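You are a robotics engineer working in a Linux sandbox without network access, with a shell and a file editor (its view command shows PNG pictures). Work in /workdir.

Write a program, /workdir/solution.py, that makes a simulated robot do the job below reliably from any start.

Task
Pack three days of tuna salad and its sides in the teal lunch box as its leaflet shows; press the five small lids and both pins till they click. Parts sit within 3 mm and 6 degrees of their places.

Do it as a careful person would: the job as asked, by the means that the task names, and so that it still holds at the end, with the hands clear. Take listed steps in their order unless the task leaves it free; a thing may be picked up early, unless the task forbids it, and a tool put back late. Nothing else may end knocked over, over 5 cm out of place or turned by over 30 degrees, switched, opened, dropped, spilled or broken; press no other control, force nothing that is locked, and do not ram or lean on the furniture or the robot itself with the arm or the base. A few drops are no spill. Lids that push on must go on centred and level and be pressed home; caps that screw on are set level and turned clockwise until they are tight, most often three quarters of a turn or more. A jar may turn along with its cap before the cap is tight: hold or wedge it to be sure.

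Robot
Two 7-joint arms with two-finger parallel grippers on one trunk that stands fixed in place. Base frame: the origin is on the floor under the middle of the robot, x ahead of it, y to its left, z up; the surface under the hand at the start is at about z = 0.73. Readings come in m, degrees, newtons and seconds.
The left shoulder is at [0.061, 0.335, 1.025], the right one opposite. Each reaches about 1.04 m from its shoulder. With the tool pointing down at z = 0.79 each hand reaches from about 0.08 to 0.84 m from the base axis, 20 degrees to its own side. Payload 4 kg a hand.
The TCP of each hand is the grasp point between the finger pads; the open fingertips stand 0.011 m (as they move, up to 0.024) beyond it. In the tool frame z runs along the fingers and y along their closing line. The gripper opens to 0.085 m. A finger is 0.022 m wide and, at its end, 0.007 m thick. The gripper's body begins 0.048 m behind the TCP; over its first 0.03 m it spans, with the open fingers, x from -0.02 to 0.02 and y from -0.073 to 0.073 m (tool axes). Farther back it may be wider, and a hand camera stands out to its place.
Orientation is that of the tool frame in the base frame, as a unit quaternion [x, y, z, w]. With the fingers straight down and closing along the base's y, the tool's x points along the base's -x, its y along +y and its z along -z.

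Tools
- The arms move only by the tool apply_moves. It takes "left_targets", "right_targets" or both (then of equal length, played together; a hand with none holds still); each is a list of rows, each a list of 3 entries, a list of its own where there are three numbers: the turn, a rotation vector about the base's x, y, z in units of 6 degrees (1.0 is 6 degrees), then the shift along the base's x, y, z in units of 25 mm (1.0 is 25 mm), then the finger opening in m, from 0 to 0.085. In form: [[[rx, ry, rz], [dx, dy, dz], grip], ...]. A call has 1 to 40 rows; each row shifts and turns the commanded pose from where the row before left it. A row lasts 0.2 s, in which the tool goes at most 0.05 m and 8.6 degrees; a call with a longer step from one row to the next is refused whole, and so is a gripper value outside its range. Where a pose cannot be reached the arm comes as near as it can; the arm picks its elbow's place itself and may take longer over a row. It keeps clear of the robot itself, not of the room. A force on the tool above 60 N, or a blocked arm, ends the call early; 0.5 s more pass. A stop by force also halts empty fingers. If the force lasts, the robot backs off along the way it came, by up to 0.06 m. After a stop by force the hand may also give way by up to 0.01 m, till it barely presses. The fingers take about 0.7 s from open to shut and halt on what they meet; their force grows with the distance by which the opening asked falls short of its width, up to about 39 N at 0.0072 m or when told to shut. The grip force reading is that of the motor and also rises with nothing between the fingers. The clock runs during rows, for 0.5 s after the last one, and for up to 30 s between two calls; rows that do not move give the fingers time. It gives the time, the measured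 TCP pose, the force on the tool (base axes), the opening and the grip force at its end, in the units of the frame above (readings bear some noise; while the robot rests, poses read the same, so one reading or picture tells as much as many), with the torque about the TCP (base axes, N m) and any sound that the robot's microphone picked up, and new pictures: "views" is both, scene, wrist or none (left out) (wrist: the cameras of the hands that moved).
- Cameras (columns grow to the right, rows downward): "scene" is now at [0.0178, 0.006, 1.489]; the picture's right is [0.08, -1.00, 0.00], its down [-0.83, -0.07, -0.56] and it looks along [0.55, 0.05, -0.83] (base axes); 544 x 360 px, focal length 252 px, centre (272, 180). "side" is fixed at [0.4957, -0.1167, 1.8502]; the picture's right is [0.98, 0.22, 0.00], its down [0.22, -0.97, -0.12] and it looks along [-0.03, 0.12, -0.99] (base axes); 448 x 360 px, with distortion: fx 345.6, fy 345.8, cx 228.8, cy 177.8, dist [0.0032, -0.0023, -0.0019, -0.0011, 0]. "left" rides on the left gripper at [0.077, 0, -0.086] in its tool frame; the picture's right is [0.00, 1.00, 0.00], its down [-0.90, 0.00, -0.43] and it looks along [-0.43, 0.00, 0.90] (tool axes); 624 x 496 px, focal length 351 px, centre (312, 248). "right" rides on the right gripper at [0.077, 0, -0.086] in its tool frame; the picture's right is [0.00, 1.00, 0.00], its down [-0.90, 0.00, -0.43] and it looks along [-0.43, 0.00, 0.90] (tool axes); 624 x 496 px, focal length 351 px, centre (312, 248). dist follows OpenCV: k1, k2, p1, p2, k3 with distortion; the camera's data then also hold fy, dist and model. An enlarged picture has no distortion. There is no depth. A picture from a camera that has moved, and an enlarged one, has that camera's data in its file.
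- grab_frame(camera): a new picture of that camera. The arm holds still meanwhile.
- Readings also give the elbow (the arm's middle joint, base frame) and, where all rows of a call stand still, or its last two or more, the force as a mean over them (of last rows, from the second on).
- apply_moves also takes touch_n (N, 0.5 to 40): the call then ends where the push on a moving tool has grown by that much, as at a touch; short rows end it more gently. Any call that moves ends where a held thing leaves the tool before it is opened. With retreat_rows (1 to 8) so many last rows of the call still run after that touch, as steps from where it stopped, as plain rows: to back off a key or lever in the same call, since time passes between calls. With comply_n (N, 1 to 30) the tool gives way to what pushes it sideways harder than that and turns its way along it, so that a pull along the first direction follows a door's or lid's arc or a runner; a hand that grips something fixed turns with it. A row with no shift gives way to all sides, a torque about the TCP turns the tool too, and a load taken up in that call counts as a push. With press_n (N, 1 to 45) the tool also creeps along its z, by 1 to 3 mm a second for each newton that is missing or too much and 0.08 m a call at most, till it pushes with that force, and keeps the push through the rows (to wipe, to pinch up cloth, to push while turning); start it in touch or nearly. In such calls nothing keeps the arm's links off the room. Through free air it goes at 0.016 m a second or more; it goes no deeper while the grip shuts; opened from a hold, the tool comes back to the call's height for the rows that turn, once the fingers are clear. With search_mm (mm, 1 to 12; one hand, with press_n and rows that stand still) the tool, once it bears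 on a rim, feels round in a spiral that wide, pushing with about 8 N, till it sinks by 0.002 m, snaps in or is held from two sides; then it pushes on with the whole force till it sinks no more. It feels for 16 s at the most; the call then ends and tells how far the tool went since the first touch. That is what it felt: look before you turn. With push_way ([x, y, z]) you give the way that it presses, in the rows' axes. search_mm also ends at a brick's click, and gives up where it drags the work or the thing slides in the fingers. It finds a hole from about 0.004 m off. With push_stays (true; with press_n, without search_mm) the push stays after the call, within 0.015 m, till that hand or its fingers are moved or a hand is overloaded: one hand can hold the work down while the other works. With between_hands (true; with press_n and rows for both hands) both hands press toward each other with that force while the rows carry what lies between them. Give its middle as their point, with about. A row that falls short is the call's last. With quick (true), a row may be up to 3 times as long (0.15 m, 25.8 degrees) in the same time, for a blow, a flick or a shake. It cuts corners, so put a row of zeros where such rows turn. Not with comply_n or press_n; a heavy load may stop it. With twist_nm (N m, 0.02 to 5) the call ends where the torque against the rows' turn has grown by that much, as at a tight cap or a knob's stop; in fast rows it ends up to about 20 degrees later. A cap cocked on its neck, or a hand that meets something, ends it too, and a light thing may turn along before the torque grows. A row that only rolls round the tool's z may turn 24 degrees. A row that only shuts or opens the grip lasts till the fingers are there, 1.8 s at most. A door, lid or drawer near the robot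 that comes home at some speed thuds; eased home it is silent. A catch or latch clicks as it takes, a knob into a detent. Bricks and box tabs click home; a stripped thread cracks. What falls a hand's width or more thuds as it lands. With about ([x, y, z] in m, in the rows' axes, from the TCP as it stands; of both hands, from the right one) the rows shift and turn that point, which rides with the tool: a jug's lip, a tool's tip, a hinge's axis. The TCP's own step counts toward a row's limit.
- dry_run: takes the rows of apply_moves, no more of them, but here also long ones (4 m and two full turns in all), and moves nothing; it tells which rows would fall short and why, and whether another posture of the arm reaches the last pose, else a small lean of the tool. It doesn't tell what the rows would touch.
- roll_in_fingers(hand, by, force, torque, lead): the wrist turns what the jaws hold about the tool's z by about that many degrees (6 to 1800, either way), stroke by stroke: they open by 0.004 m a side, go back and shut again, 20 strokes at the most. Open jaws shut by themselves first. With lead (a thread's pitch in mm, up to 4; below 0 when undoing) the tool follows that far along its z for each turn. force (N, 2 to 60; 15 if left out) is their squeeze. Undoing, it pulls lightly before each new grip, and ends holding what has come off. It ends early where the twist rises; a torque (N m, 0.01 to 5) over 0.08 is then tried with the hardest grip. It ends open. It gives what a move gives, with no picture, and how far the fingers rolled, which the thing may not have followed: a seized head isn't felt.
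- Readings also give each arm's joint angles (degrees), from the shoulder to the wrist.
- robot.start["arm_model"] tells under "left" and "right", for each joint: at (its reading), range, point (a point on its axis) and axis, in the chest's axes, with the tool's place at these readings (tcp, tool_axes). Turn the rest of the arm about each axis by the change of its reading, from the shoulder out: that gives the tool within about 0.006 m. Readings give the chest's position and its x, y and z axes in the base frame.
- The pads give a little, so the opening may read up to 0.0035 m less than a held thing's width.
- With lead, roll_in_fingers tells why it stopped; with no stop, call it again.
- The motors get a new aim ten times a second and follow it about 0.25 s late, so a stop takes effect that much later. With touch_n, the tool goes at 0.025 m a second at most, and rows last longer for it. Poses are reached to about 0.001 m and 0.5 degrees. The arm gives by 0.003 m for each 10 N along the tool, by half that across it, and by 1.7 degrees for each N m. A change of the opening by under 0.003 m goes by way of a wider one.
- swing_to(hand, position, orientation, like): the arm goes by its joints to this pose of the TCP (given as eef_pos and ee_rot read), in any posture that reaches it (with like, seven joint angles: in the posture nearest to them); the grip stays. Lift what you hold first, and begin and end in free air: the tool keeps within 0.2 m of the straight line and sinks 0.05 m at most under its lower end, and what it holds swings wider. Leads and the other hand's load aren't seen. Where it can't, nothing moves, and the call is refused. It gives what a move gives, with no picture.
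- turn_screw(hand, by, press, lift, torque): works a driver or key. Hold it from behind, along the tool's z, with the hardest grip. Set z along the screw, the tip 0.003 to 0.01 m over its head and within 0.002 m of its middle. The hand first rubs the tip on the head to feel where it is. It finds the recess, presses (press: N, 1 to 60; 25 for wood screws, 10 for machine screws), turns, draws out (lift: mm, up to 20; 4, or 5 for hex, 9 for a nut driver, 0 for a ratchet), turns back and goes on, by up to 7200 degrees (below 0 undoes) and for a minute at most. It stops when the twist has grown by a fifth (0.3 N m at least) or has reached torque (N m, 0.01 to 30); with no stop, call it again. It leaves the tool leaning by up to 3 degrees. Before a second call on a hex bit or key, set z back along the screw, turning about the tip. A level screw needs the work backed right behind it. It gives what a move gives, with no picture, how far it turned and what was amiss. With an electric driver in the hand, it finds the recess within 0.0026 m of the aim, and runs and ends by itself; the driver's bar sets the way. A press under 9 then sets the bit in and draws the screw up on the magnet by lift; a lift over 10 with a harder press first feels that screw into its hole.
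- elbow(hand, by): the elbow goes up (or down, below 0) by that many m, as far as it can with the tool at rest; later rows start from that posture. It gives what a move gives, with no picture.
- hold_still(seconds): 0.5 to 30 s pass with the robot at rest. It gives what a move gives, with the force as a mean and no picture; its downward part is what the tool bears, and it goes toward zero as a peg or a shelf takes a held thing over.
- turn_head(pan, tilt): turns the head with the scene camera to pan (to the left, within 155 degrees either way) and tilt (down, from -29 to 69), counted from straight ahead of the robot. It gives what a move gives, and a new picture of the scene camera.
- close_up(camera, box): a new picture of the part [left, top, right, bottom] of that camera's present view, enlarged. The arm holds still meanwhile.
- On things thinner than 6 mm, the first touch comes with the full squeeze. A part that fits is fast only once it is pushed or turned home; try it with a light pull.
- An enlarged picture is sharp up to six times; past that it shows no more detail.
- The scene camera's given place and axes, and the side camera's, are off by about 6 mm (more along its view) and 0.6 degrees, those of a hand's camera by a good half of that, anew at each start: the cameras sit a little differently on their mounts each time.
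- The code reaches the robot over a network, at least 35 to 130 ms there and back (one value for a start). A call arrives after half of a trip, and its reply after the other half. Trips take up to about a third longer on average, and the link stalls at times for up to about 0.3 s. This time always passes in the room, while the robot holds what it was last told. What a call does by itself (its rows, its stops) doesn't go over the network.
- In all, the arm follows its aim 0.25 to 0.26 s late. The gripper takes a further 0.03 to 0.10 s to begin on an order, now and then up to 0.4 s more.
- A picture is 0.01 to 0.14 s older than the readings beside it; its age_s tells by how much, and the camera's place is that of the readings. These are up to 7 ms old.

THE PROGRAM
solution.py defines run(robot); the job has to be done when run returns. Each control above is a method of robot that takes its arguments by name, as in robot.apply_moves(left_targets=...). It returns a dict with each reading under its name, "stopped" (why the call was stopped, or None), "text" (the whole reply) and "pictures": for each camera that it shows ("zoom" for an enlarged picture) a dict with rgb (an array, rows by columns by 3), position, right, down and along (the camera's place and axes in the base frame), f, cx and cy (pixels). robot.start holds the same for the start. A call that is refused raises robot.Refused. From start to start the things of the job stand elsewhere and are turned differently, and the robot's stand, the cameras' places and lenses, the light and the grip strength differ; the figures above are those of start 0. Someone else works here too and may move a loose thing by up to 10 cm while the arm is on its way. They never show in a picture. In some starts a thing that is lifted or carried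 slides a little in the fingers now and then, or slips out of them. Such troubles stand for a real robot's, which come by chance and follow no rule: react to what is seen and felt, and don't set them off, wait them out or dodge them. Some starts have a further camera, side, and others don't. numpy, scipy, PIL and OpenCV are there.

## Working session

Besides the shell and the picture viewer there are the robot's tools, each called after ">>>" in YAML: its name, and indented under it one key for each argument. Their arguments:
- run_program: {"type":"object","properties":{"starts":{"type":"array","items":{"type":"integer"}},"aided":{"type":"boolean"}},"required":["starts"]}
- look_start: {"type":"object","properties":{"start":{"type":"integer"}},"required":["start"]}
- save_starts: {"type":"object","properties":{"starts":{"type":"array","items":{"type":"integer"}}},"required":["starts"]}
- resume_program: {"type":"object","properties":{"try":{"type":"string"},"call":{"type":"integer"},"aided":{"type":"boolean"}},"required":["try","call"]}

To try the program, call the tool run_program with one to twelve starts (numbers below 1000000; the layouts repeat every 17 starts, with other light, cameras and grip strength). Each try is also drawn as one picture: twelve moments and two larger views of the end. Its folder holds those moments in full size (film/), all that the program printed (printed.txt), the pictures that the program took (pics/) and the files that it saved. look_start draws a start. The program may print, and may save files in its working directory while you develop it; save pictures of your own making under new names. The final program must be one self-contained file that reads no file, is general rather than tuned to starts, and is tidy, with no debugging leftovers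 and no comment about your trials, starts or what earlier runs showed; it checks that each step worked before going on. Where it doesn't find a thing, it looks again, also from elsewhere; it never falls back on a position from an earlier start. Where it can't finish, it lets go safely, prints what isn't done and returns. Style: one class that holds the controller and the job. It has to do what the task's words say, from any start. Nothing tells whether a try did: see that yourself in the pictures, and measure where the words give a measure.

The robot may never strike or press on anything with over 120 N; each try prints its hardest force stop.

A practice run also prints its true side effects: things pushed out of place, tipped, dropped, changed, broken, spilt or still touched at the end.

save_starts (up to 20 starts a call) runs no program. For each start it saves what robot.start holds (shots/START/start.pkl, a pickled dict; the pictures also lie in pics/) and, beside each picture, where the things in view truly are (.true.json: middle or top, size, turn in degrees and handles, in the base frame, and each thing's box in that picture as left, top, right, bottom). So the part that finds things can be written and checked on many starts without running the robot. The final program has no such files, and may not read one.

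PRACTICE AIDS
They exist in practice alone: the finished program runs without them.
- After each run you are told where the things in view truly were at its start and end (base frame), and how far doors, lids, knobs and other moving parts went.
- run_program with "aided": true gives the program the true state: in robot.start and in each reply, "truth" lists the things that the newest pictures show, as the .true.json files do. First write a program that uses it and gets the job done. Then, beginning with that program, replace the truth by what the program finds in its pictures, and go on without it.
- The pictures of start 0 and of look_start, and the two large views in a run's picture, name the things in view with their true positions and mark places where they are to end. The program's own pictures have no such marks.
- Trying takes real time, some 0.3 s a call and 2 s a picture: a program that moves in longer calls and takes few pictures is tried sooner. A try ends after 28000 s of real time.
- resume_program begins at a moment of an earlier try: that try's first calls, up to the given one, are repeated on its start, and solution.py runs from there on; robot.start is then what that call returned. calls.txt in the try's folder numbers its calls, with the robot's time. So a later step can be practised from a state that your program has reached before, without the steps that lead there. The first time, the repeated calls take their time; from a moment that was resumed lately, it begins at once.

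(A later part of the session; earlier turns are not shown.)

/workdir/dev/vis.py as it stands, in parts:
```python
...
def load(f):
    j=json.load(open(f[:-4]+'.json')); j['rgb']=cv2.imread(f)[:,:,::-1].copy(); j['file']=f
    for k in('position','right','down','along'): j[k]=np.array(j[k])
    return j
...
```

View /tmp/z.png

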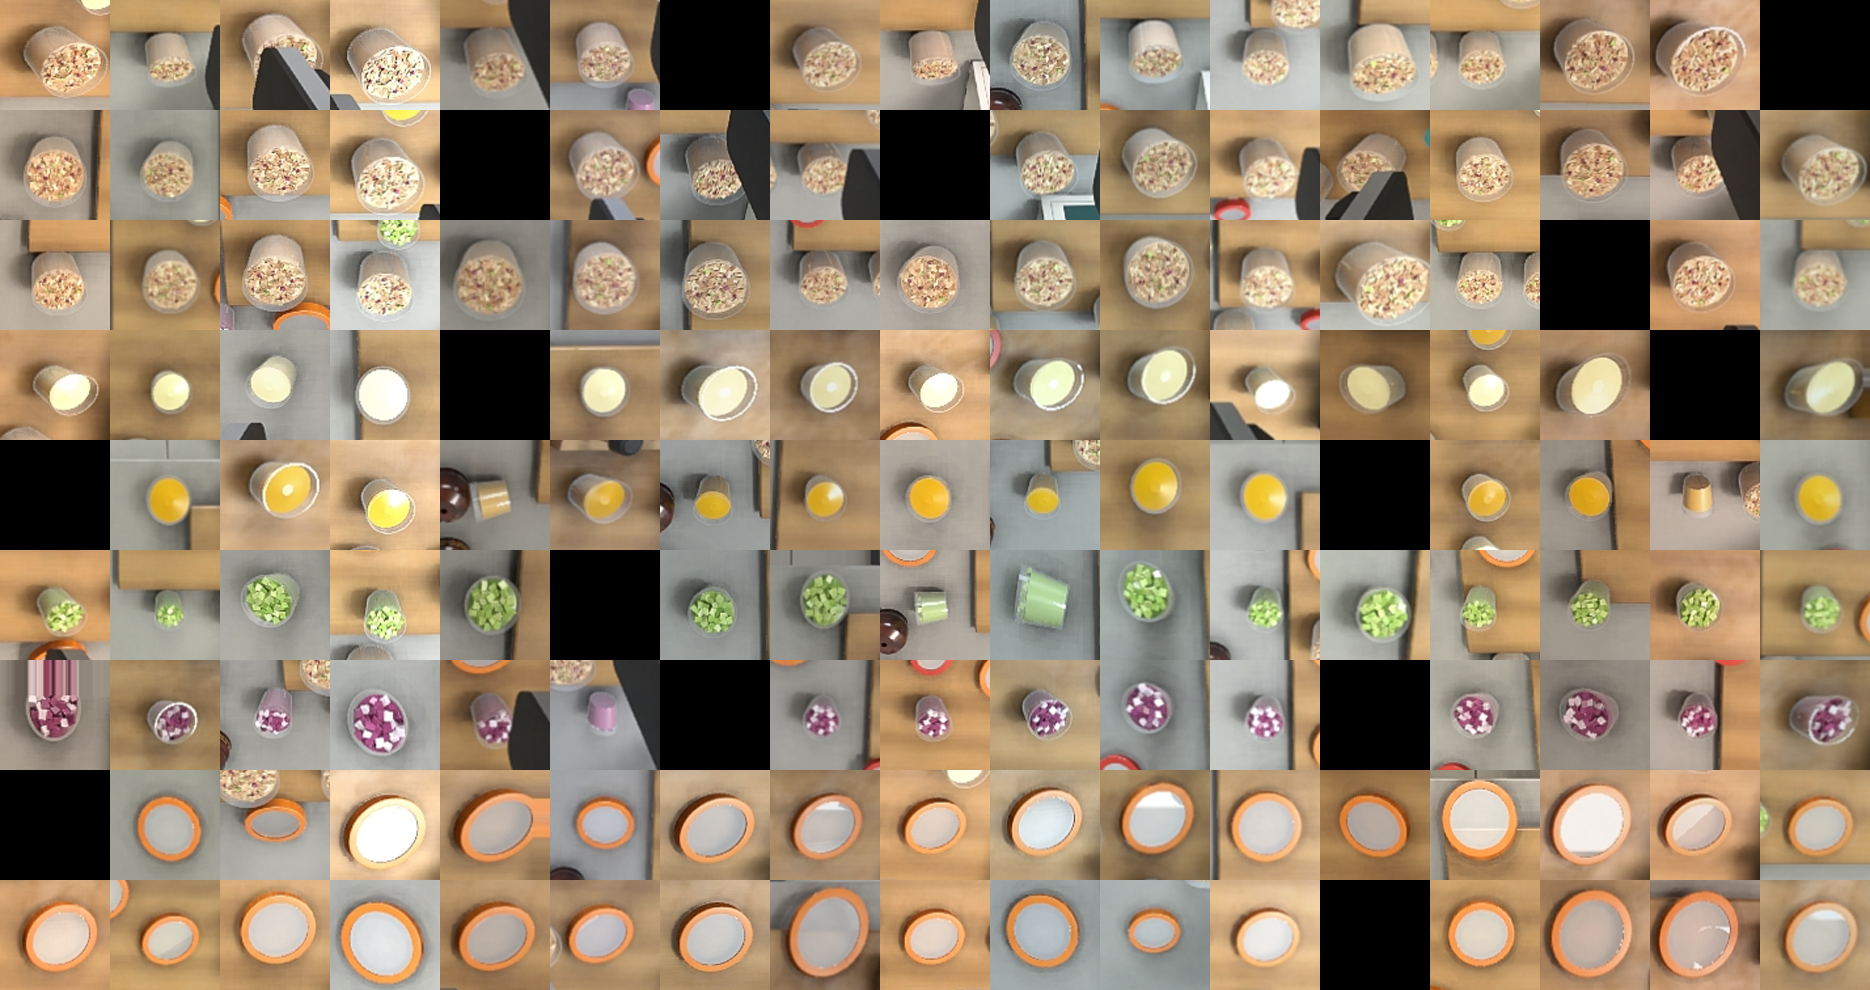

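```bash
cd /workdir; ls; cat dev/base.py; cat dev/vis.py
```

```text
dev
pics
runs
shots
solution.py
start0
import numpy as np, cv2, pickle
from scipy.spatial.transform import Rotation as Rot
DOWN=np.diag([-1.,1.,-1.])
def rz(a): return Rot.from_euler('z',a,degrees=True).as_matrix()
def ry(a): return Rot.from_euler('y',a,degrees=True).as_matrix()
def rx(a): return Rot.from_euler('x',a,degrees=True).as_matrix()
def ori(yaw=0,pitch=0,roll=0): return rz(yaw)@rx(roll)@ry(pitch)@DOWN
CAMP=np.array([0.077,0,-0.086])
class B:
    def __init__(s,robot):
        s.r=robot; s.s=robot.start
        s.g={h:min(0.085,s.s[h+'_width']) for h in('left','right')}
    def pose(s,h): return np.array(s.s[h+'_eef_pos']),Rot.from_quat(s.s[h+'_ee_rot']).as_matrix()
    def call(s,name,**k):
        r=getattr(s.r,name)(**k)
        if 'left_eef_pos' in r or 'right_eef_pos' in r:
            s.s={**s.s,**r}
        return r
    def go(s,h,p=None,R=None,g=None,step=0.04,astep=8,hold=0,**k):
        p0,R0=s.pose(h)
        p=p0 if p is None else np.array(p,float); R=R0 if R is None else R
        if g is not None: s.g[h]=g
        rv=Rot.from_matrix(R@R0.T).as_rotvec(degrees=True); d=p-p0
        n=int(max(1,np.ceil(np.linalg.norm(d)/step),np.ceil(np.linalg.norm(rv)/astep)))
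        rows=[[(rv/n/6).tolist(),(d/n/0.025).tolist(),s.g[h]]]*n+[[[0,0,0],[0,0,0],s.g[h]]]*hold
        while rows:
            r=s.call('apply_moves',**{h+'_targets':rows[:40]},**k); rows=rows[40:]
            if r['stopped']: print('stopped',r['stopped']); break
        return r
    def st(s,h,tag=''):
        p,R=s.pose(h)
        print(tag,'t',s.s['time'],'p',p.round(4),'rv',Rot.from_matrix(R@DOWN.T).as_rotvec(degrees=True).round(1),'F',s.s[h+'_force'],'T',s.s[h+'_torque'],'w',s.s[h+'_width'],s.s[h+'_finger_force'])
    def look(s,h,target,dist,yaw=0,pitch=25.4,roll=0,pic=True):
        R=ori(yaw,pitch,roll)
        along=R@np.array([-0.43,0,0.903])
        cam=np.array(target)-dist*along
        s.go(h,cam-R@CAMP,R)
        s.st(h,'look')
        if pic: return s.r.grab_frame(camera=h)['pictures'][h]
    def zoom(s,h,pic,P,half):
        u,v=px(pic,P); H,W=pic['rgb'].shape[:2]
        return s.r.close_up(camera=h,box=[int(max(0,u-half)),int(max(0,v-half*H/W)),int(min(W,u+half)),int(min(H,v+half*H/W))])['pictures']['zoom']
def px(p,P):
    d=np.array(P)-p['position']
    return p['cx']+p['f']*(d@p['right'])/(d@p['along']),p['cy']+p['f']*(d@p['down'])/(d@p['along'])
def tip(w): return 0.0105+np.sqrt(0.05715**2-(0.0376-(0.085-w)/2)**2)-0.043
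def extra(r): return {k:str(v)[:60] for k,v in r.items() if not (k.startswith(('left_','right_','chest','head','stopped in')) or 'joints allow' in k or k in('text','pictures','time','truth') or v is None)}
class X(B):
    def fine(s,h,p,R=None,n=2,**k):
        s.go(h,p,R,**k)
        for i in range(n):
            if np.linalg.norm(s.pose(h)[0]-p)>0.0006: s.go(h,p,R)
    def grip(s,h,g,hold=0):
        s.g[h]=g; r=s.call('apply_moves',**{h+'_targets':[[[0,0,0],[0,0,0],g]]*(1+hold)}); return r
    def rel(s,h,d,n=1,**k):
        r=s.call('apply_moves',**{h+'_targets':[[[0,0,0],[x/0.025/n for x in d],s.g[h]]]*n},**k); return r
    def pic(s,h): return s.r.grab_frame(camera=h)
    def pick(s,h,xy,ztip,w,yaw,opn,g=0.0,zup=0.90):
        R=ori(yaw); z=ztip+tip(w)
        p=s.pose(h)[0]
        if p[2]<zup-0.005: s.go(h,[p[0],p[1],zup])
        s.go(h,[*xy,max(zup,z+0.06)],R,g=opn); s.go(h,[*xy,z+0.045],R,hold=1); s.pic(h)
        s.fine(h,[*xy,z],R,step=0.015); s.st(h,'at'); s.grip(h,g); s.st(h,'shut')
        s.go(h,[*xy,zup],R,step=0.02,hold=1); s.st(h,'lifted'); s.pic(h)
    def over(s,h,xy,ztip,w,yaw,zup=0.90,clear=0.012):
        R=ori(yaw); z=ztip+tip(w)
        s.go(h,[*xy,zup],R,hold=1); s.pic(h); s.fine(h,[*xy,z+clear],R,step=0.02); s.st(h,'over'); s.pic(h)
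        r=s.rel(h,[0,0,-clear-0.006],6,touch_n=4); s.st(h,'touch dz=%.1f'%((s.pose(h)[0][2]-z)*1000)); print('   ',extra(r))
    def leave(s,h,g,zup=0.90):
        s.grip(h,g); s.st(h,'open'); p=s.pose(h)[0]; s.go(h,[p[0],p[1],zup],step=0.02,hold=1); s.pic(h)
    def truth(s,name):
        r=s.r.grab_frame(camera='side'); print('   TRUE',[(t['name'],t['centre'],t['yaw'],t['tilt']) for t in r['truth'] if any(n in t['name'] for n in name)])
import numpy as np, cv2, json, glob
from scipy.spatial.transform import Rotation as Rot
from scipy.optimize import least_squares
def load(f):
    j=json.load(open(f[:-4]+'.json')); j['rgb']=cv2.imread(f)[:,:,::-1].copy(); j['file']=f
    for k in('position','right','down','along'): j[k]=np.array(j[k])
    return j
class Cam:
    def __init__(s,p,d=np.zeros(7)):
        R=np.stack([p['right'],p['down'],p['along']],1); U,_,V=np.linalg.svd(R); R=U@V
        s.R=R@Rot.from_rotvec(d[3:6]).as_matrix(); s.t=p['position']+R@d[:3]
        s.f=p['f']*(1+(d[6] if len(d)>6 else 0)); s.c=np.array([p['cx'],p['cy']]); s.rgb=p['rgb']
    def px(s,P):
        q=(np.asarray(P)-s.t)@s.R; return s.c-OFF+s.f*q[...,:2]/q[...,2:]
    def ray(s,uv):
        uv=np.asarray(uv,float); q=np.concatenate([(uv+OFF-s.c)/s.f,np.ones(uv.shape[:-1]+(1,))],-1); return q@s.R.T
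    def onz(s,uv,z):
        r=s.ray(uv); return s.t+r*((z-s.t[2])/r[...,2:])
    def ortho(s,c,half,z,res):
        # rows: -x (top = far), cols: -y (left = +y)
        hx,hy=half; xs=c[0]+hx-res*np.arange(int(2*hx/res)+1); ys=c[1]+hy-res*np.arange(int(2*hy/res)+1)
        P=np.stack(np.broadcast_arrays(xs[:,None],ys[None,:],z),-1); uv=s.px(P).astype(np.float32)
        return cv2.remap(s.rgb,uv[...,0],uv[...,1],cv2.INTER_CUBIC)
OFF=0.5
```

View /workdir/start0/pics/000_scene.png

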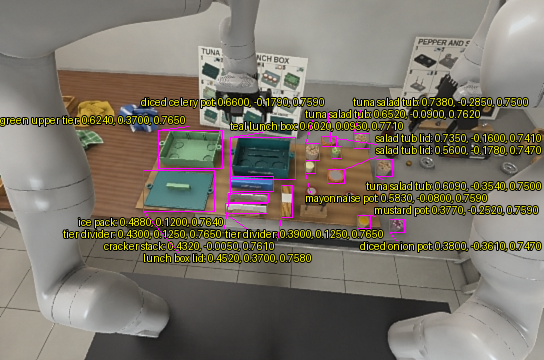

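```bash
cd /workdir; ls runs; ls runs/005_start0/pics | grep png | head -60; ls runs/008_start0/pics | grep png; ls runs/009_start0/pics | grep png; ls runs/011_start0/pics | grep png; cat dev/mont.py
```

```text
002_start0
003_start0
004_start0
005_start0
006_start0
007_start0
008_start0
009_start0
010_start0
011_start0
012_start0
000_left.png
000_right.png
000_scene.png
000_side.png
003_left.png
004_zoom.png
006_left.png
009_left.png
011_left.png
013_left.png
014_zoom.png
017_left.png
019_left.png
020_zoom.png
022_left.png
023_zoom.png
026_left.png
028_left.png
029_zoom.png
031_left.png
032_zoom.png
035_left.png
037_left.png
038_zoom.png
040_left.png
043_left.png
045_left.png
047_left.png
048_zoom.png
051_left.png
052_zoom.png
054_left.png
058_right.png
059_zoom.png
061_right.png
062_zoom.png
064_right.png
065_zoom.png
067_right.png
068_zoom.png
071_right.png
000_left.png
000_right.png
000_scene.png
000_side.png
003_left.png
010_left.png
013_left.png
017_left.png
022_left.png
023_side.png
028_right.png
035_right.png
037_right.png
042_right.png
047_right.png
048_side.png
051_right.png
057_right.png
060_right.png
064_right.png
069_right.png
070_side.png
073_right.png
081_right.png
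083_right.png
088_right.png
097_right.png
098_side.png
099_side.png
104_left.png
111_left.png
112_side.png
114_left.png
117_left.png
120_side.png
123_left.png
124_side.png
129_right.png
136_right.png
138_right.png
143_right.png
147_right.png
148_side.png
152_right.png
158_right.png
161_right.png
165_right.png
169_right.png
174_left.png
181_left.png
183_left.png
188_left.png
192_left.png
193_side.png
197_left.png
202_left.png
205_left.png
208_left.png
212_left.png
213_side.png
217_left.png
222_left.png
224_left.png
226_left.png
231_left.png
232_side.png
235_left.png
242_left.png
244_left.png
248_left.png
252_left.png
253_side.png
258_right.png
261_right.png
264_right.png
268_right.png
269_right.png
273_left.png
279_left.png
281_left.png
285_left.png
289_left.png
290_side.png
296_right.png
302_right.png
304_right.png
308_right.png
317_right.png
318_side.png
322_left.png
329_left.png
331_left.png
335_left.png
344_left.png
345_side.png
import sys,cv2,numpy as np
# mont.py out cols scale files...
out,cols,sc=sys.argv[1],int(sys.argv[2]),float(sys.argv[3])
ims=[]
for f in sys.argv[4:]:
    i=cv2.imread(f); i=cv2.resize(i,None,fx=sc,fy=sc,interpolation=cv2.INTER_CUBIC if sc>1 else cv2.INTER_AREA)
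    cv2.putText(i,'/'.join(f.split('/')[-3:]).replace('/pics','')[-34:],(3,12),0,0.42,(0,255,255),1); ims.append(i)
H=max(i.shape[0] for i in ims);W=max(i.shape[1] for i in ims)
rows=(len(ims)+cols-1)//cols
M=np.zeros((rows*H,cols*W,3),np.uint8)
for k,i in enumerate(ims): M[k//cols*H:k//cols*H+i.shape[0],k%cols*W:k%cols*W+i.shape[1]]=i
cv2.imwrite(out,M)
```

View /workdir/start0/pics/000_right.png

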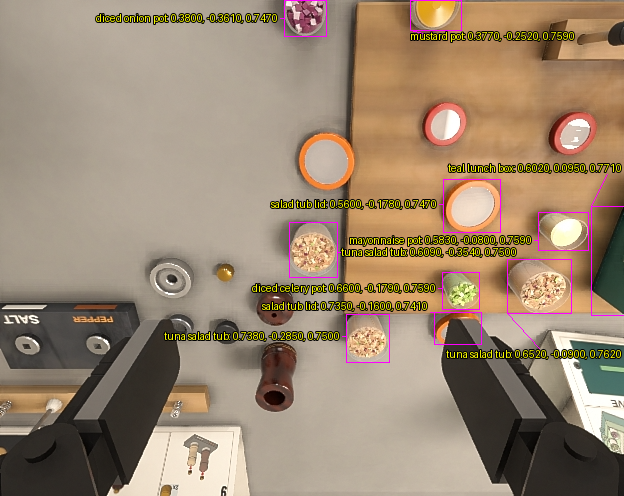

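View /workdir/start0/pics/000_left.png

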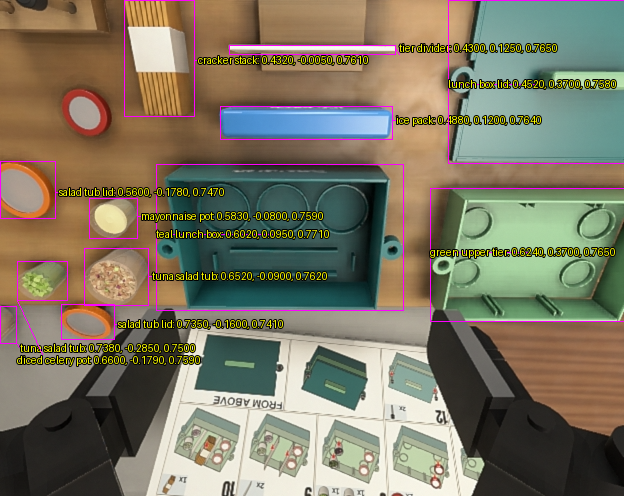

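```bash
cd /workdir; P=runs/008_start0/pics; python3 dev/mont.py /tmp/a.png 3 0.8 $P/028_right.png $P/035_right.png $P/037_right.png $P/042_right.png $P/047_right.png $P/081_right.png; python3 dev/mont.py /tmp/b.png 4 0.8 $(for i in 1 2 3 4 5 6 7 8 9 10 11 12 13 14 15 16; do echo shots/$i/pics/000_scene.png; done); python3 - <<'E'
import pickle
for i in range(17):
    s=pickle.load(open(f'shots/{i}/start.pkl','rb'))
    print(i,{k:(v['rgb'].shape[:2],round(v['f'],1),v['cx'],v['cy'],'dist' in v) for k,v in s['pictures'].items()})
print({k:v for k,v in s.items() if k not in('pictures','text','truth')})
E
```

```text
0 {'scene': ((360, 544), 252.2, 272.0, 180.0, False), 'right': ((496, 624), 351.1, 312.0, 248.0, False), 'left': ((496, 624), 351.1, 312.0, 248.0, False), 'side': ((360, 448), 345.6, 228.8, 177.8, True)}
1 {'scene': ((360, 544), 273.6, 272.0, 180.0, False), 'right': ((496, 624), 351.1, 312.0, 248.0, False), 'left': ((496, 624), 351.1, 312.0, 248.0, False), 'side': ((360, 448), 409.9, 228.8, 177.8, True)}
2 {'scene': ((360, 544), 264.0, 272.0, 180.0, False), 'right': ((496, 624), 351.1, 312.0, 248.0, False), 'left': ((496, 624), 351.1, 312.0, 248.0, False), 'side': ((360, 448), 487.5, 228.8, 177.8, True)}
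3 {'scene': ((360, 544), 206.2, 272.0, 180.0, False), 'right': ((496, 624), 351.1, 312.0, 248.0, False), 'left': ((496, 624), 351.1, 312.0, 248.0, False), 'side': ((360, 448), 422.7, 228.8, 177.8, True)}
4 {'scene': ((360, 544), 247.7, 272.0, 180.0, False), 'right': ((496, 624), 351.1, 312.0, 248.0, False), 'left': ((496, 624), 351.1, 312.0, 248.0, False), 'side': ((360, 448), 368.3, 228.8, 177.8, True)}
5 {'scene': ((360, 544), 204.3, 272.0, 180.0, False), 'right': ((496, 624), 351.1, 312.0, 248.0, False), 'left': ((496, 624), 351.1, 312.0, 248.0, False), 'side': ((360, 448), 380.6, 228.8, 177.8, True)}
6 {'scene': ((360, 544), 249.8, 272.0, 180.0, False), 'right': ((496, 624), 351.1, 312.0, 248.0, False), 'left': ((496, 624), 351.1, 312.0, 248.0, False), 'side': ((360, 448), 317.2, 228.8, 177.8, True)}
7 {'scene': ((360, 544), 225.8, 272.0, 180.0, False), 'right': ((496, 624), 351.1, 312.0, 248.0, False), 'left': ((496, 624), 351.1, 312.0, 248.0, False), 'side': ((360, 448), 308.4, 228.8, 177.8, True)}
8 {'scene': ((360, 544), 241.3, 272.0, 180.0, False), 'right': ((496, 624), 351.1, 312.0, 248.0, False), 'left': ((496, 624), 351.1, 312.0, 248.0, False), 'side': ((360, 448), 452.3, 228.8, 177.8, True)}
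9 {'scene': ((360, 544), 216.5, 272.0, 180.0, False), 'right': ((496, 624), 351.1, 312.0, 248.0, False), 'left': ((496, 624), 351.1, 312.0, 248.0, False), 'side': ((360, 448), 438.2, 228.8, 177.8, True)}
10 {'scene': ((360, 544), 262.7, 272.0, 180.0, False), 'right': ((496, 624), 351.1, 312.0, 248.0, False), 'left': ((496, 624), 351.1, 312.0, 248.0, False), 'side': ((360, 448), 488.5, 228.8, 177.8, True)}
11 {'scene': ((360, 544), 262.5, 272.0, 180.0, False), 'right': ((496, 624), 351.1, 312.0, 248.0, False), 'left': ((496, 624), 351.1, 312.0, 248.0, False), 'side': ((360, 448), 428.4, 228.8, 177.8, True)}
12 {'scene': ((360, 544), 263.8, 272.0, 180.0, False), 'right': ((496, 624), 351.1, 312.0, 248.0, False), 'left': ((496, 624), 351.1, 312.0, 248.0, False), 'side': ((360, 448), 338.2, 228.8, 177.8, True)}
13 {'scene': ((360, 544), 234.2, 272.0, 180.0, False), 'right': ((496, 624), 351.1, 312.0, 248.0, False), 'left': ((496, 624), 351.1, 312.0, 248.0, False), 'side': ((360, 448), 488.5, 228.8, 177.8, True)}
14 {'scene': ((360, 544), 236.0, 272.0, 180.0, False), 'right': ((496, 624), 351.1, 312.0, 248.0, False), 'left': ((496, 624), 351.1, 312.0, 248.0, False), 'side': ((360, 448), 334.2, 228.8, 177.8, True)}
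15 {'scene': ((360, 544), 203.3, 272.0, 180.0, False), 'right': ((496, 624), 351.1, 312.0, 248.0, False), 'left': ((496, 624), 351.1, 312.0, 248.0, False), 'side': ((360, 448), 398.6, 228.8, 177.8, True)}
16 {'scene': ((360, 544), 207.2, 272.0, 180.0, False), 'right': ((496, 624), 351.1, 312.0, 248.0, False), 'left': ((496, 624), 351.1, 312.0, 248.0, False), 'side': ((360, 448), 431.9, 228.8, 177.8, True)}
{'stopped': None, 'time': 0.0, 'left_eef_pos': [0.4942, 0.3093, 1.0016], 'left_ee_rot': [-0.001, 1.0, 0.0, 0.001], 'left_force': [0.4, 0.5, -0.9], 'left_torque': [0.0, 0.0, 0.01], 'left_width': 0.0853, 'left_finger_force': 0.1, 'left_joint angles': [-41.0, 41.8, -79.7, 89.6, 41.4, 83.3, 138.8], 'left_elbow': [0.2619, 0.5194, 1.3438], 'right_eef_pos': [0.4955, -0.2241, 1.0479], 'right_ee_rot': [0.0, 1.0, 0.0, 0.001], 'right_force': [0.2, -0.7, -0.5], 'right_torque': [-0.02, -0.02, -0.01], 'right_width': 0.0853, 'right_finger_force': 0.1, 'right_joint angles': [-23.7, 31.7, -63.4, 81.0, 28.2, 84.2, 141.2], 'right_elbow': [0.2585, -0.4247, 1.3866], 'chest position': [-0.0001, 0.0001, 1.0247], 'chest axes': [[1.0, 0.0004, 0.0], [-0.0004, 1.0, 0.0], [0.0, 0.0, 1.0]], 'head pan, tilt': [21.3, 59.8], 'arm_model': {'left': {'at': [-40.95, 41.81, -79.74, 89.62, 41.38, 83.34, 138.84], 'range': [[-175.0, 175.0], [-126.0, 126.0], [-175.0, 175.0], [2.0, 145.0], [-175.0, 175.0], [-117.0, 117.0], [-175.0, 175.0]], 'point': [[0.06, 0.33, -0.1284], [0.0565, 0.3341, 0.0], [0.1582, 0.4308, 0.1568], [0.2614, 0.5188, 0.3178], [0.4146, 0.3787, 0.2982], [0.4938, 0.3094, 0.2862], [0.494, 0.3091, 0.1187]], 'axis': [[0.0, 0.0, -1.0], [-0.6554, 0.7552, 0.0], [0.5035, 0.437, 0.7453], [0.4372, 0.6152, -0.656], [0.7485, -0.6533, -0.1138], [0.6576, 0.7533, 0.001], [0.0023, -0.0007, -1.0]], 'slides':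 [False, False, False, False, False, False, False], 'tcp': [0.4944, 0.3091, -0.0233], 'tool_axes': [[-1.0, -0.0008, -0.0023], [-0.0008, 1.0, -0.0007], [0.0023, -0.0007, -1.0]]}, 'right': {'at': [-23.73, 31.74, -63.37, 80.97, 28.22, 84.21, 141.18], 'range': [[-175.0, 175.0], [-126.0, 126.0], [-175.0, 175.0], [2.0, 145.0], [-175.0, 175.0], [-117.0, 117.0], [-175.0, 175.0]], 'point': [[0.06, -0.33, -0.1284], [0.0578, -0.3349, 0.0], [0.1566, -0.3853, 0.1789], [0.2546, -0.4253, 0.3608], [0.413, -0.2907, 0.3431], [0.495, -0.2246, 0.3326], [0.4951, -0.2243, 0.1651]], 'axis': [[0.0, 0.0, 1.0], [0.4024, 0.9155, 0.0], [-0.4816, 0.2117, -0.8504], [-0.5156, 0.7162, 0.4703], [-0.7755, -0.6235, 0.0993], [-0.6266, 0.7793, -0.0002], [-0.0014, -0.0008, 1.0]], 'slides': [False, False, False, False, False, False, False], 'tcp': [0.4953, -0.2242, 0.0231], 'tool_axes': [[-1.0, 0.0004, -0.0014], [0.0004, 1.0, 0.0008], [0.0014, 0.0008, -1.0]]}}}
```

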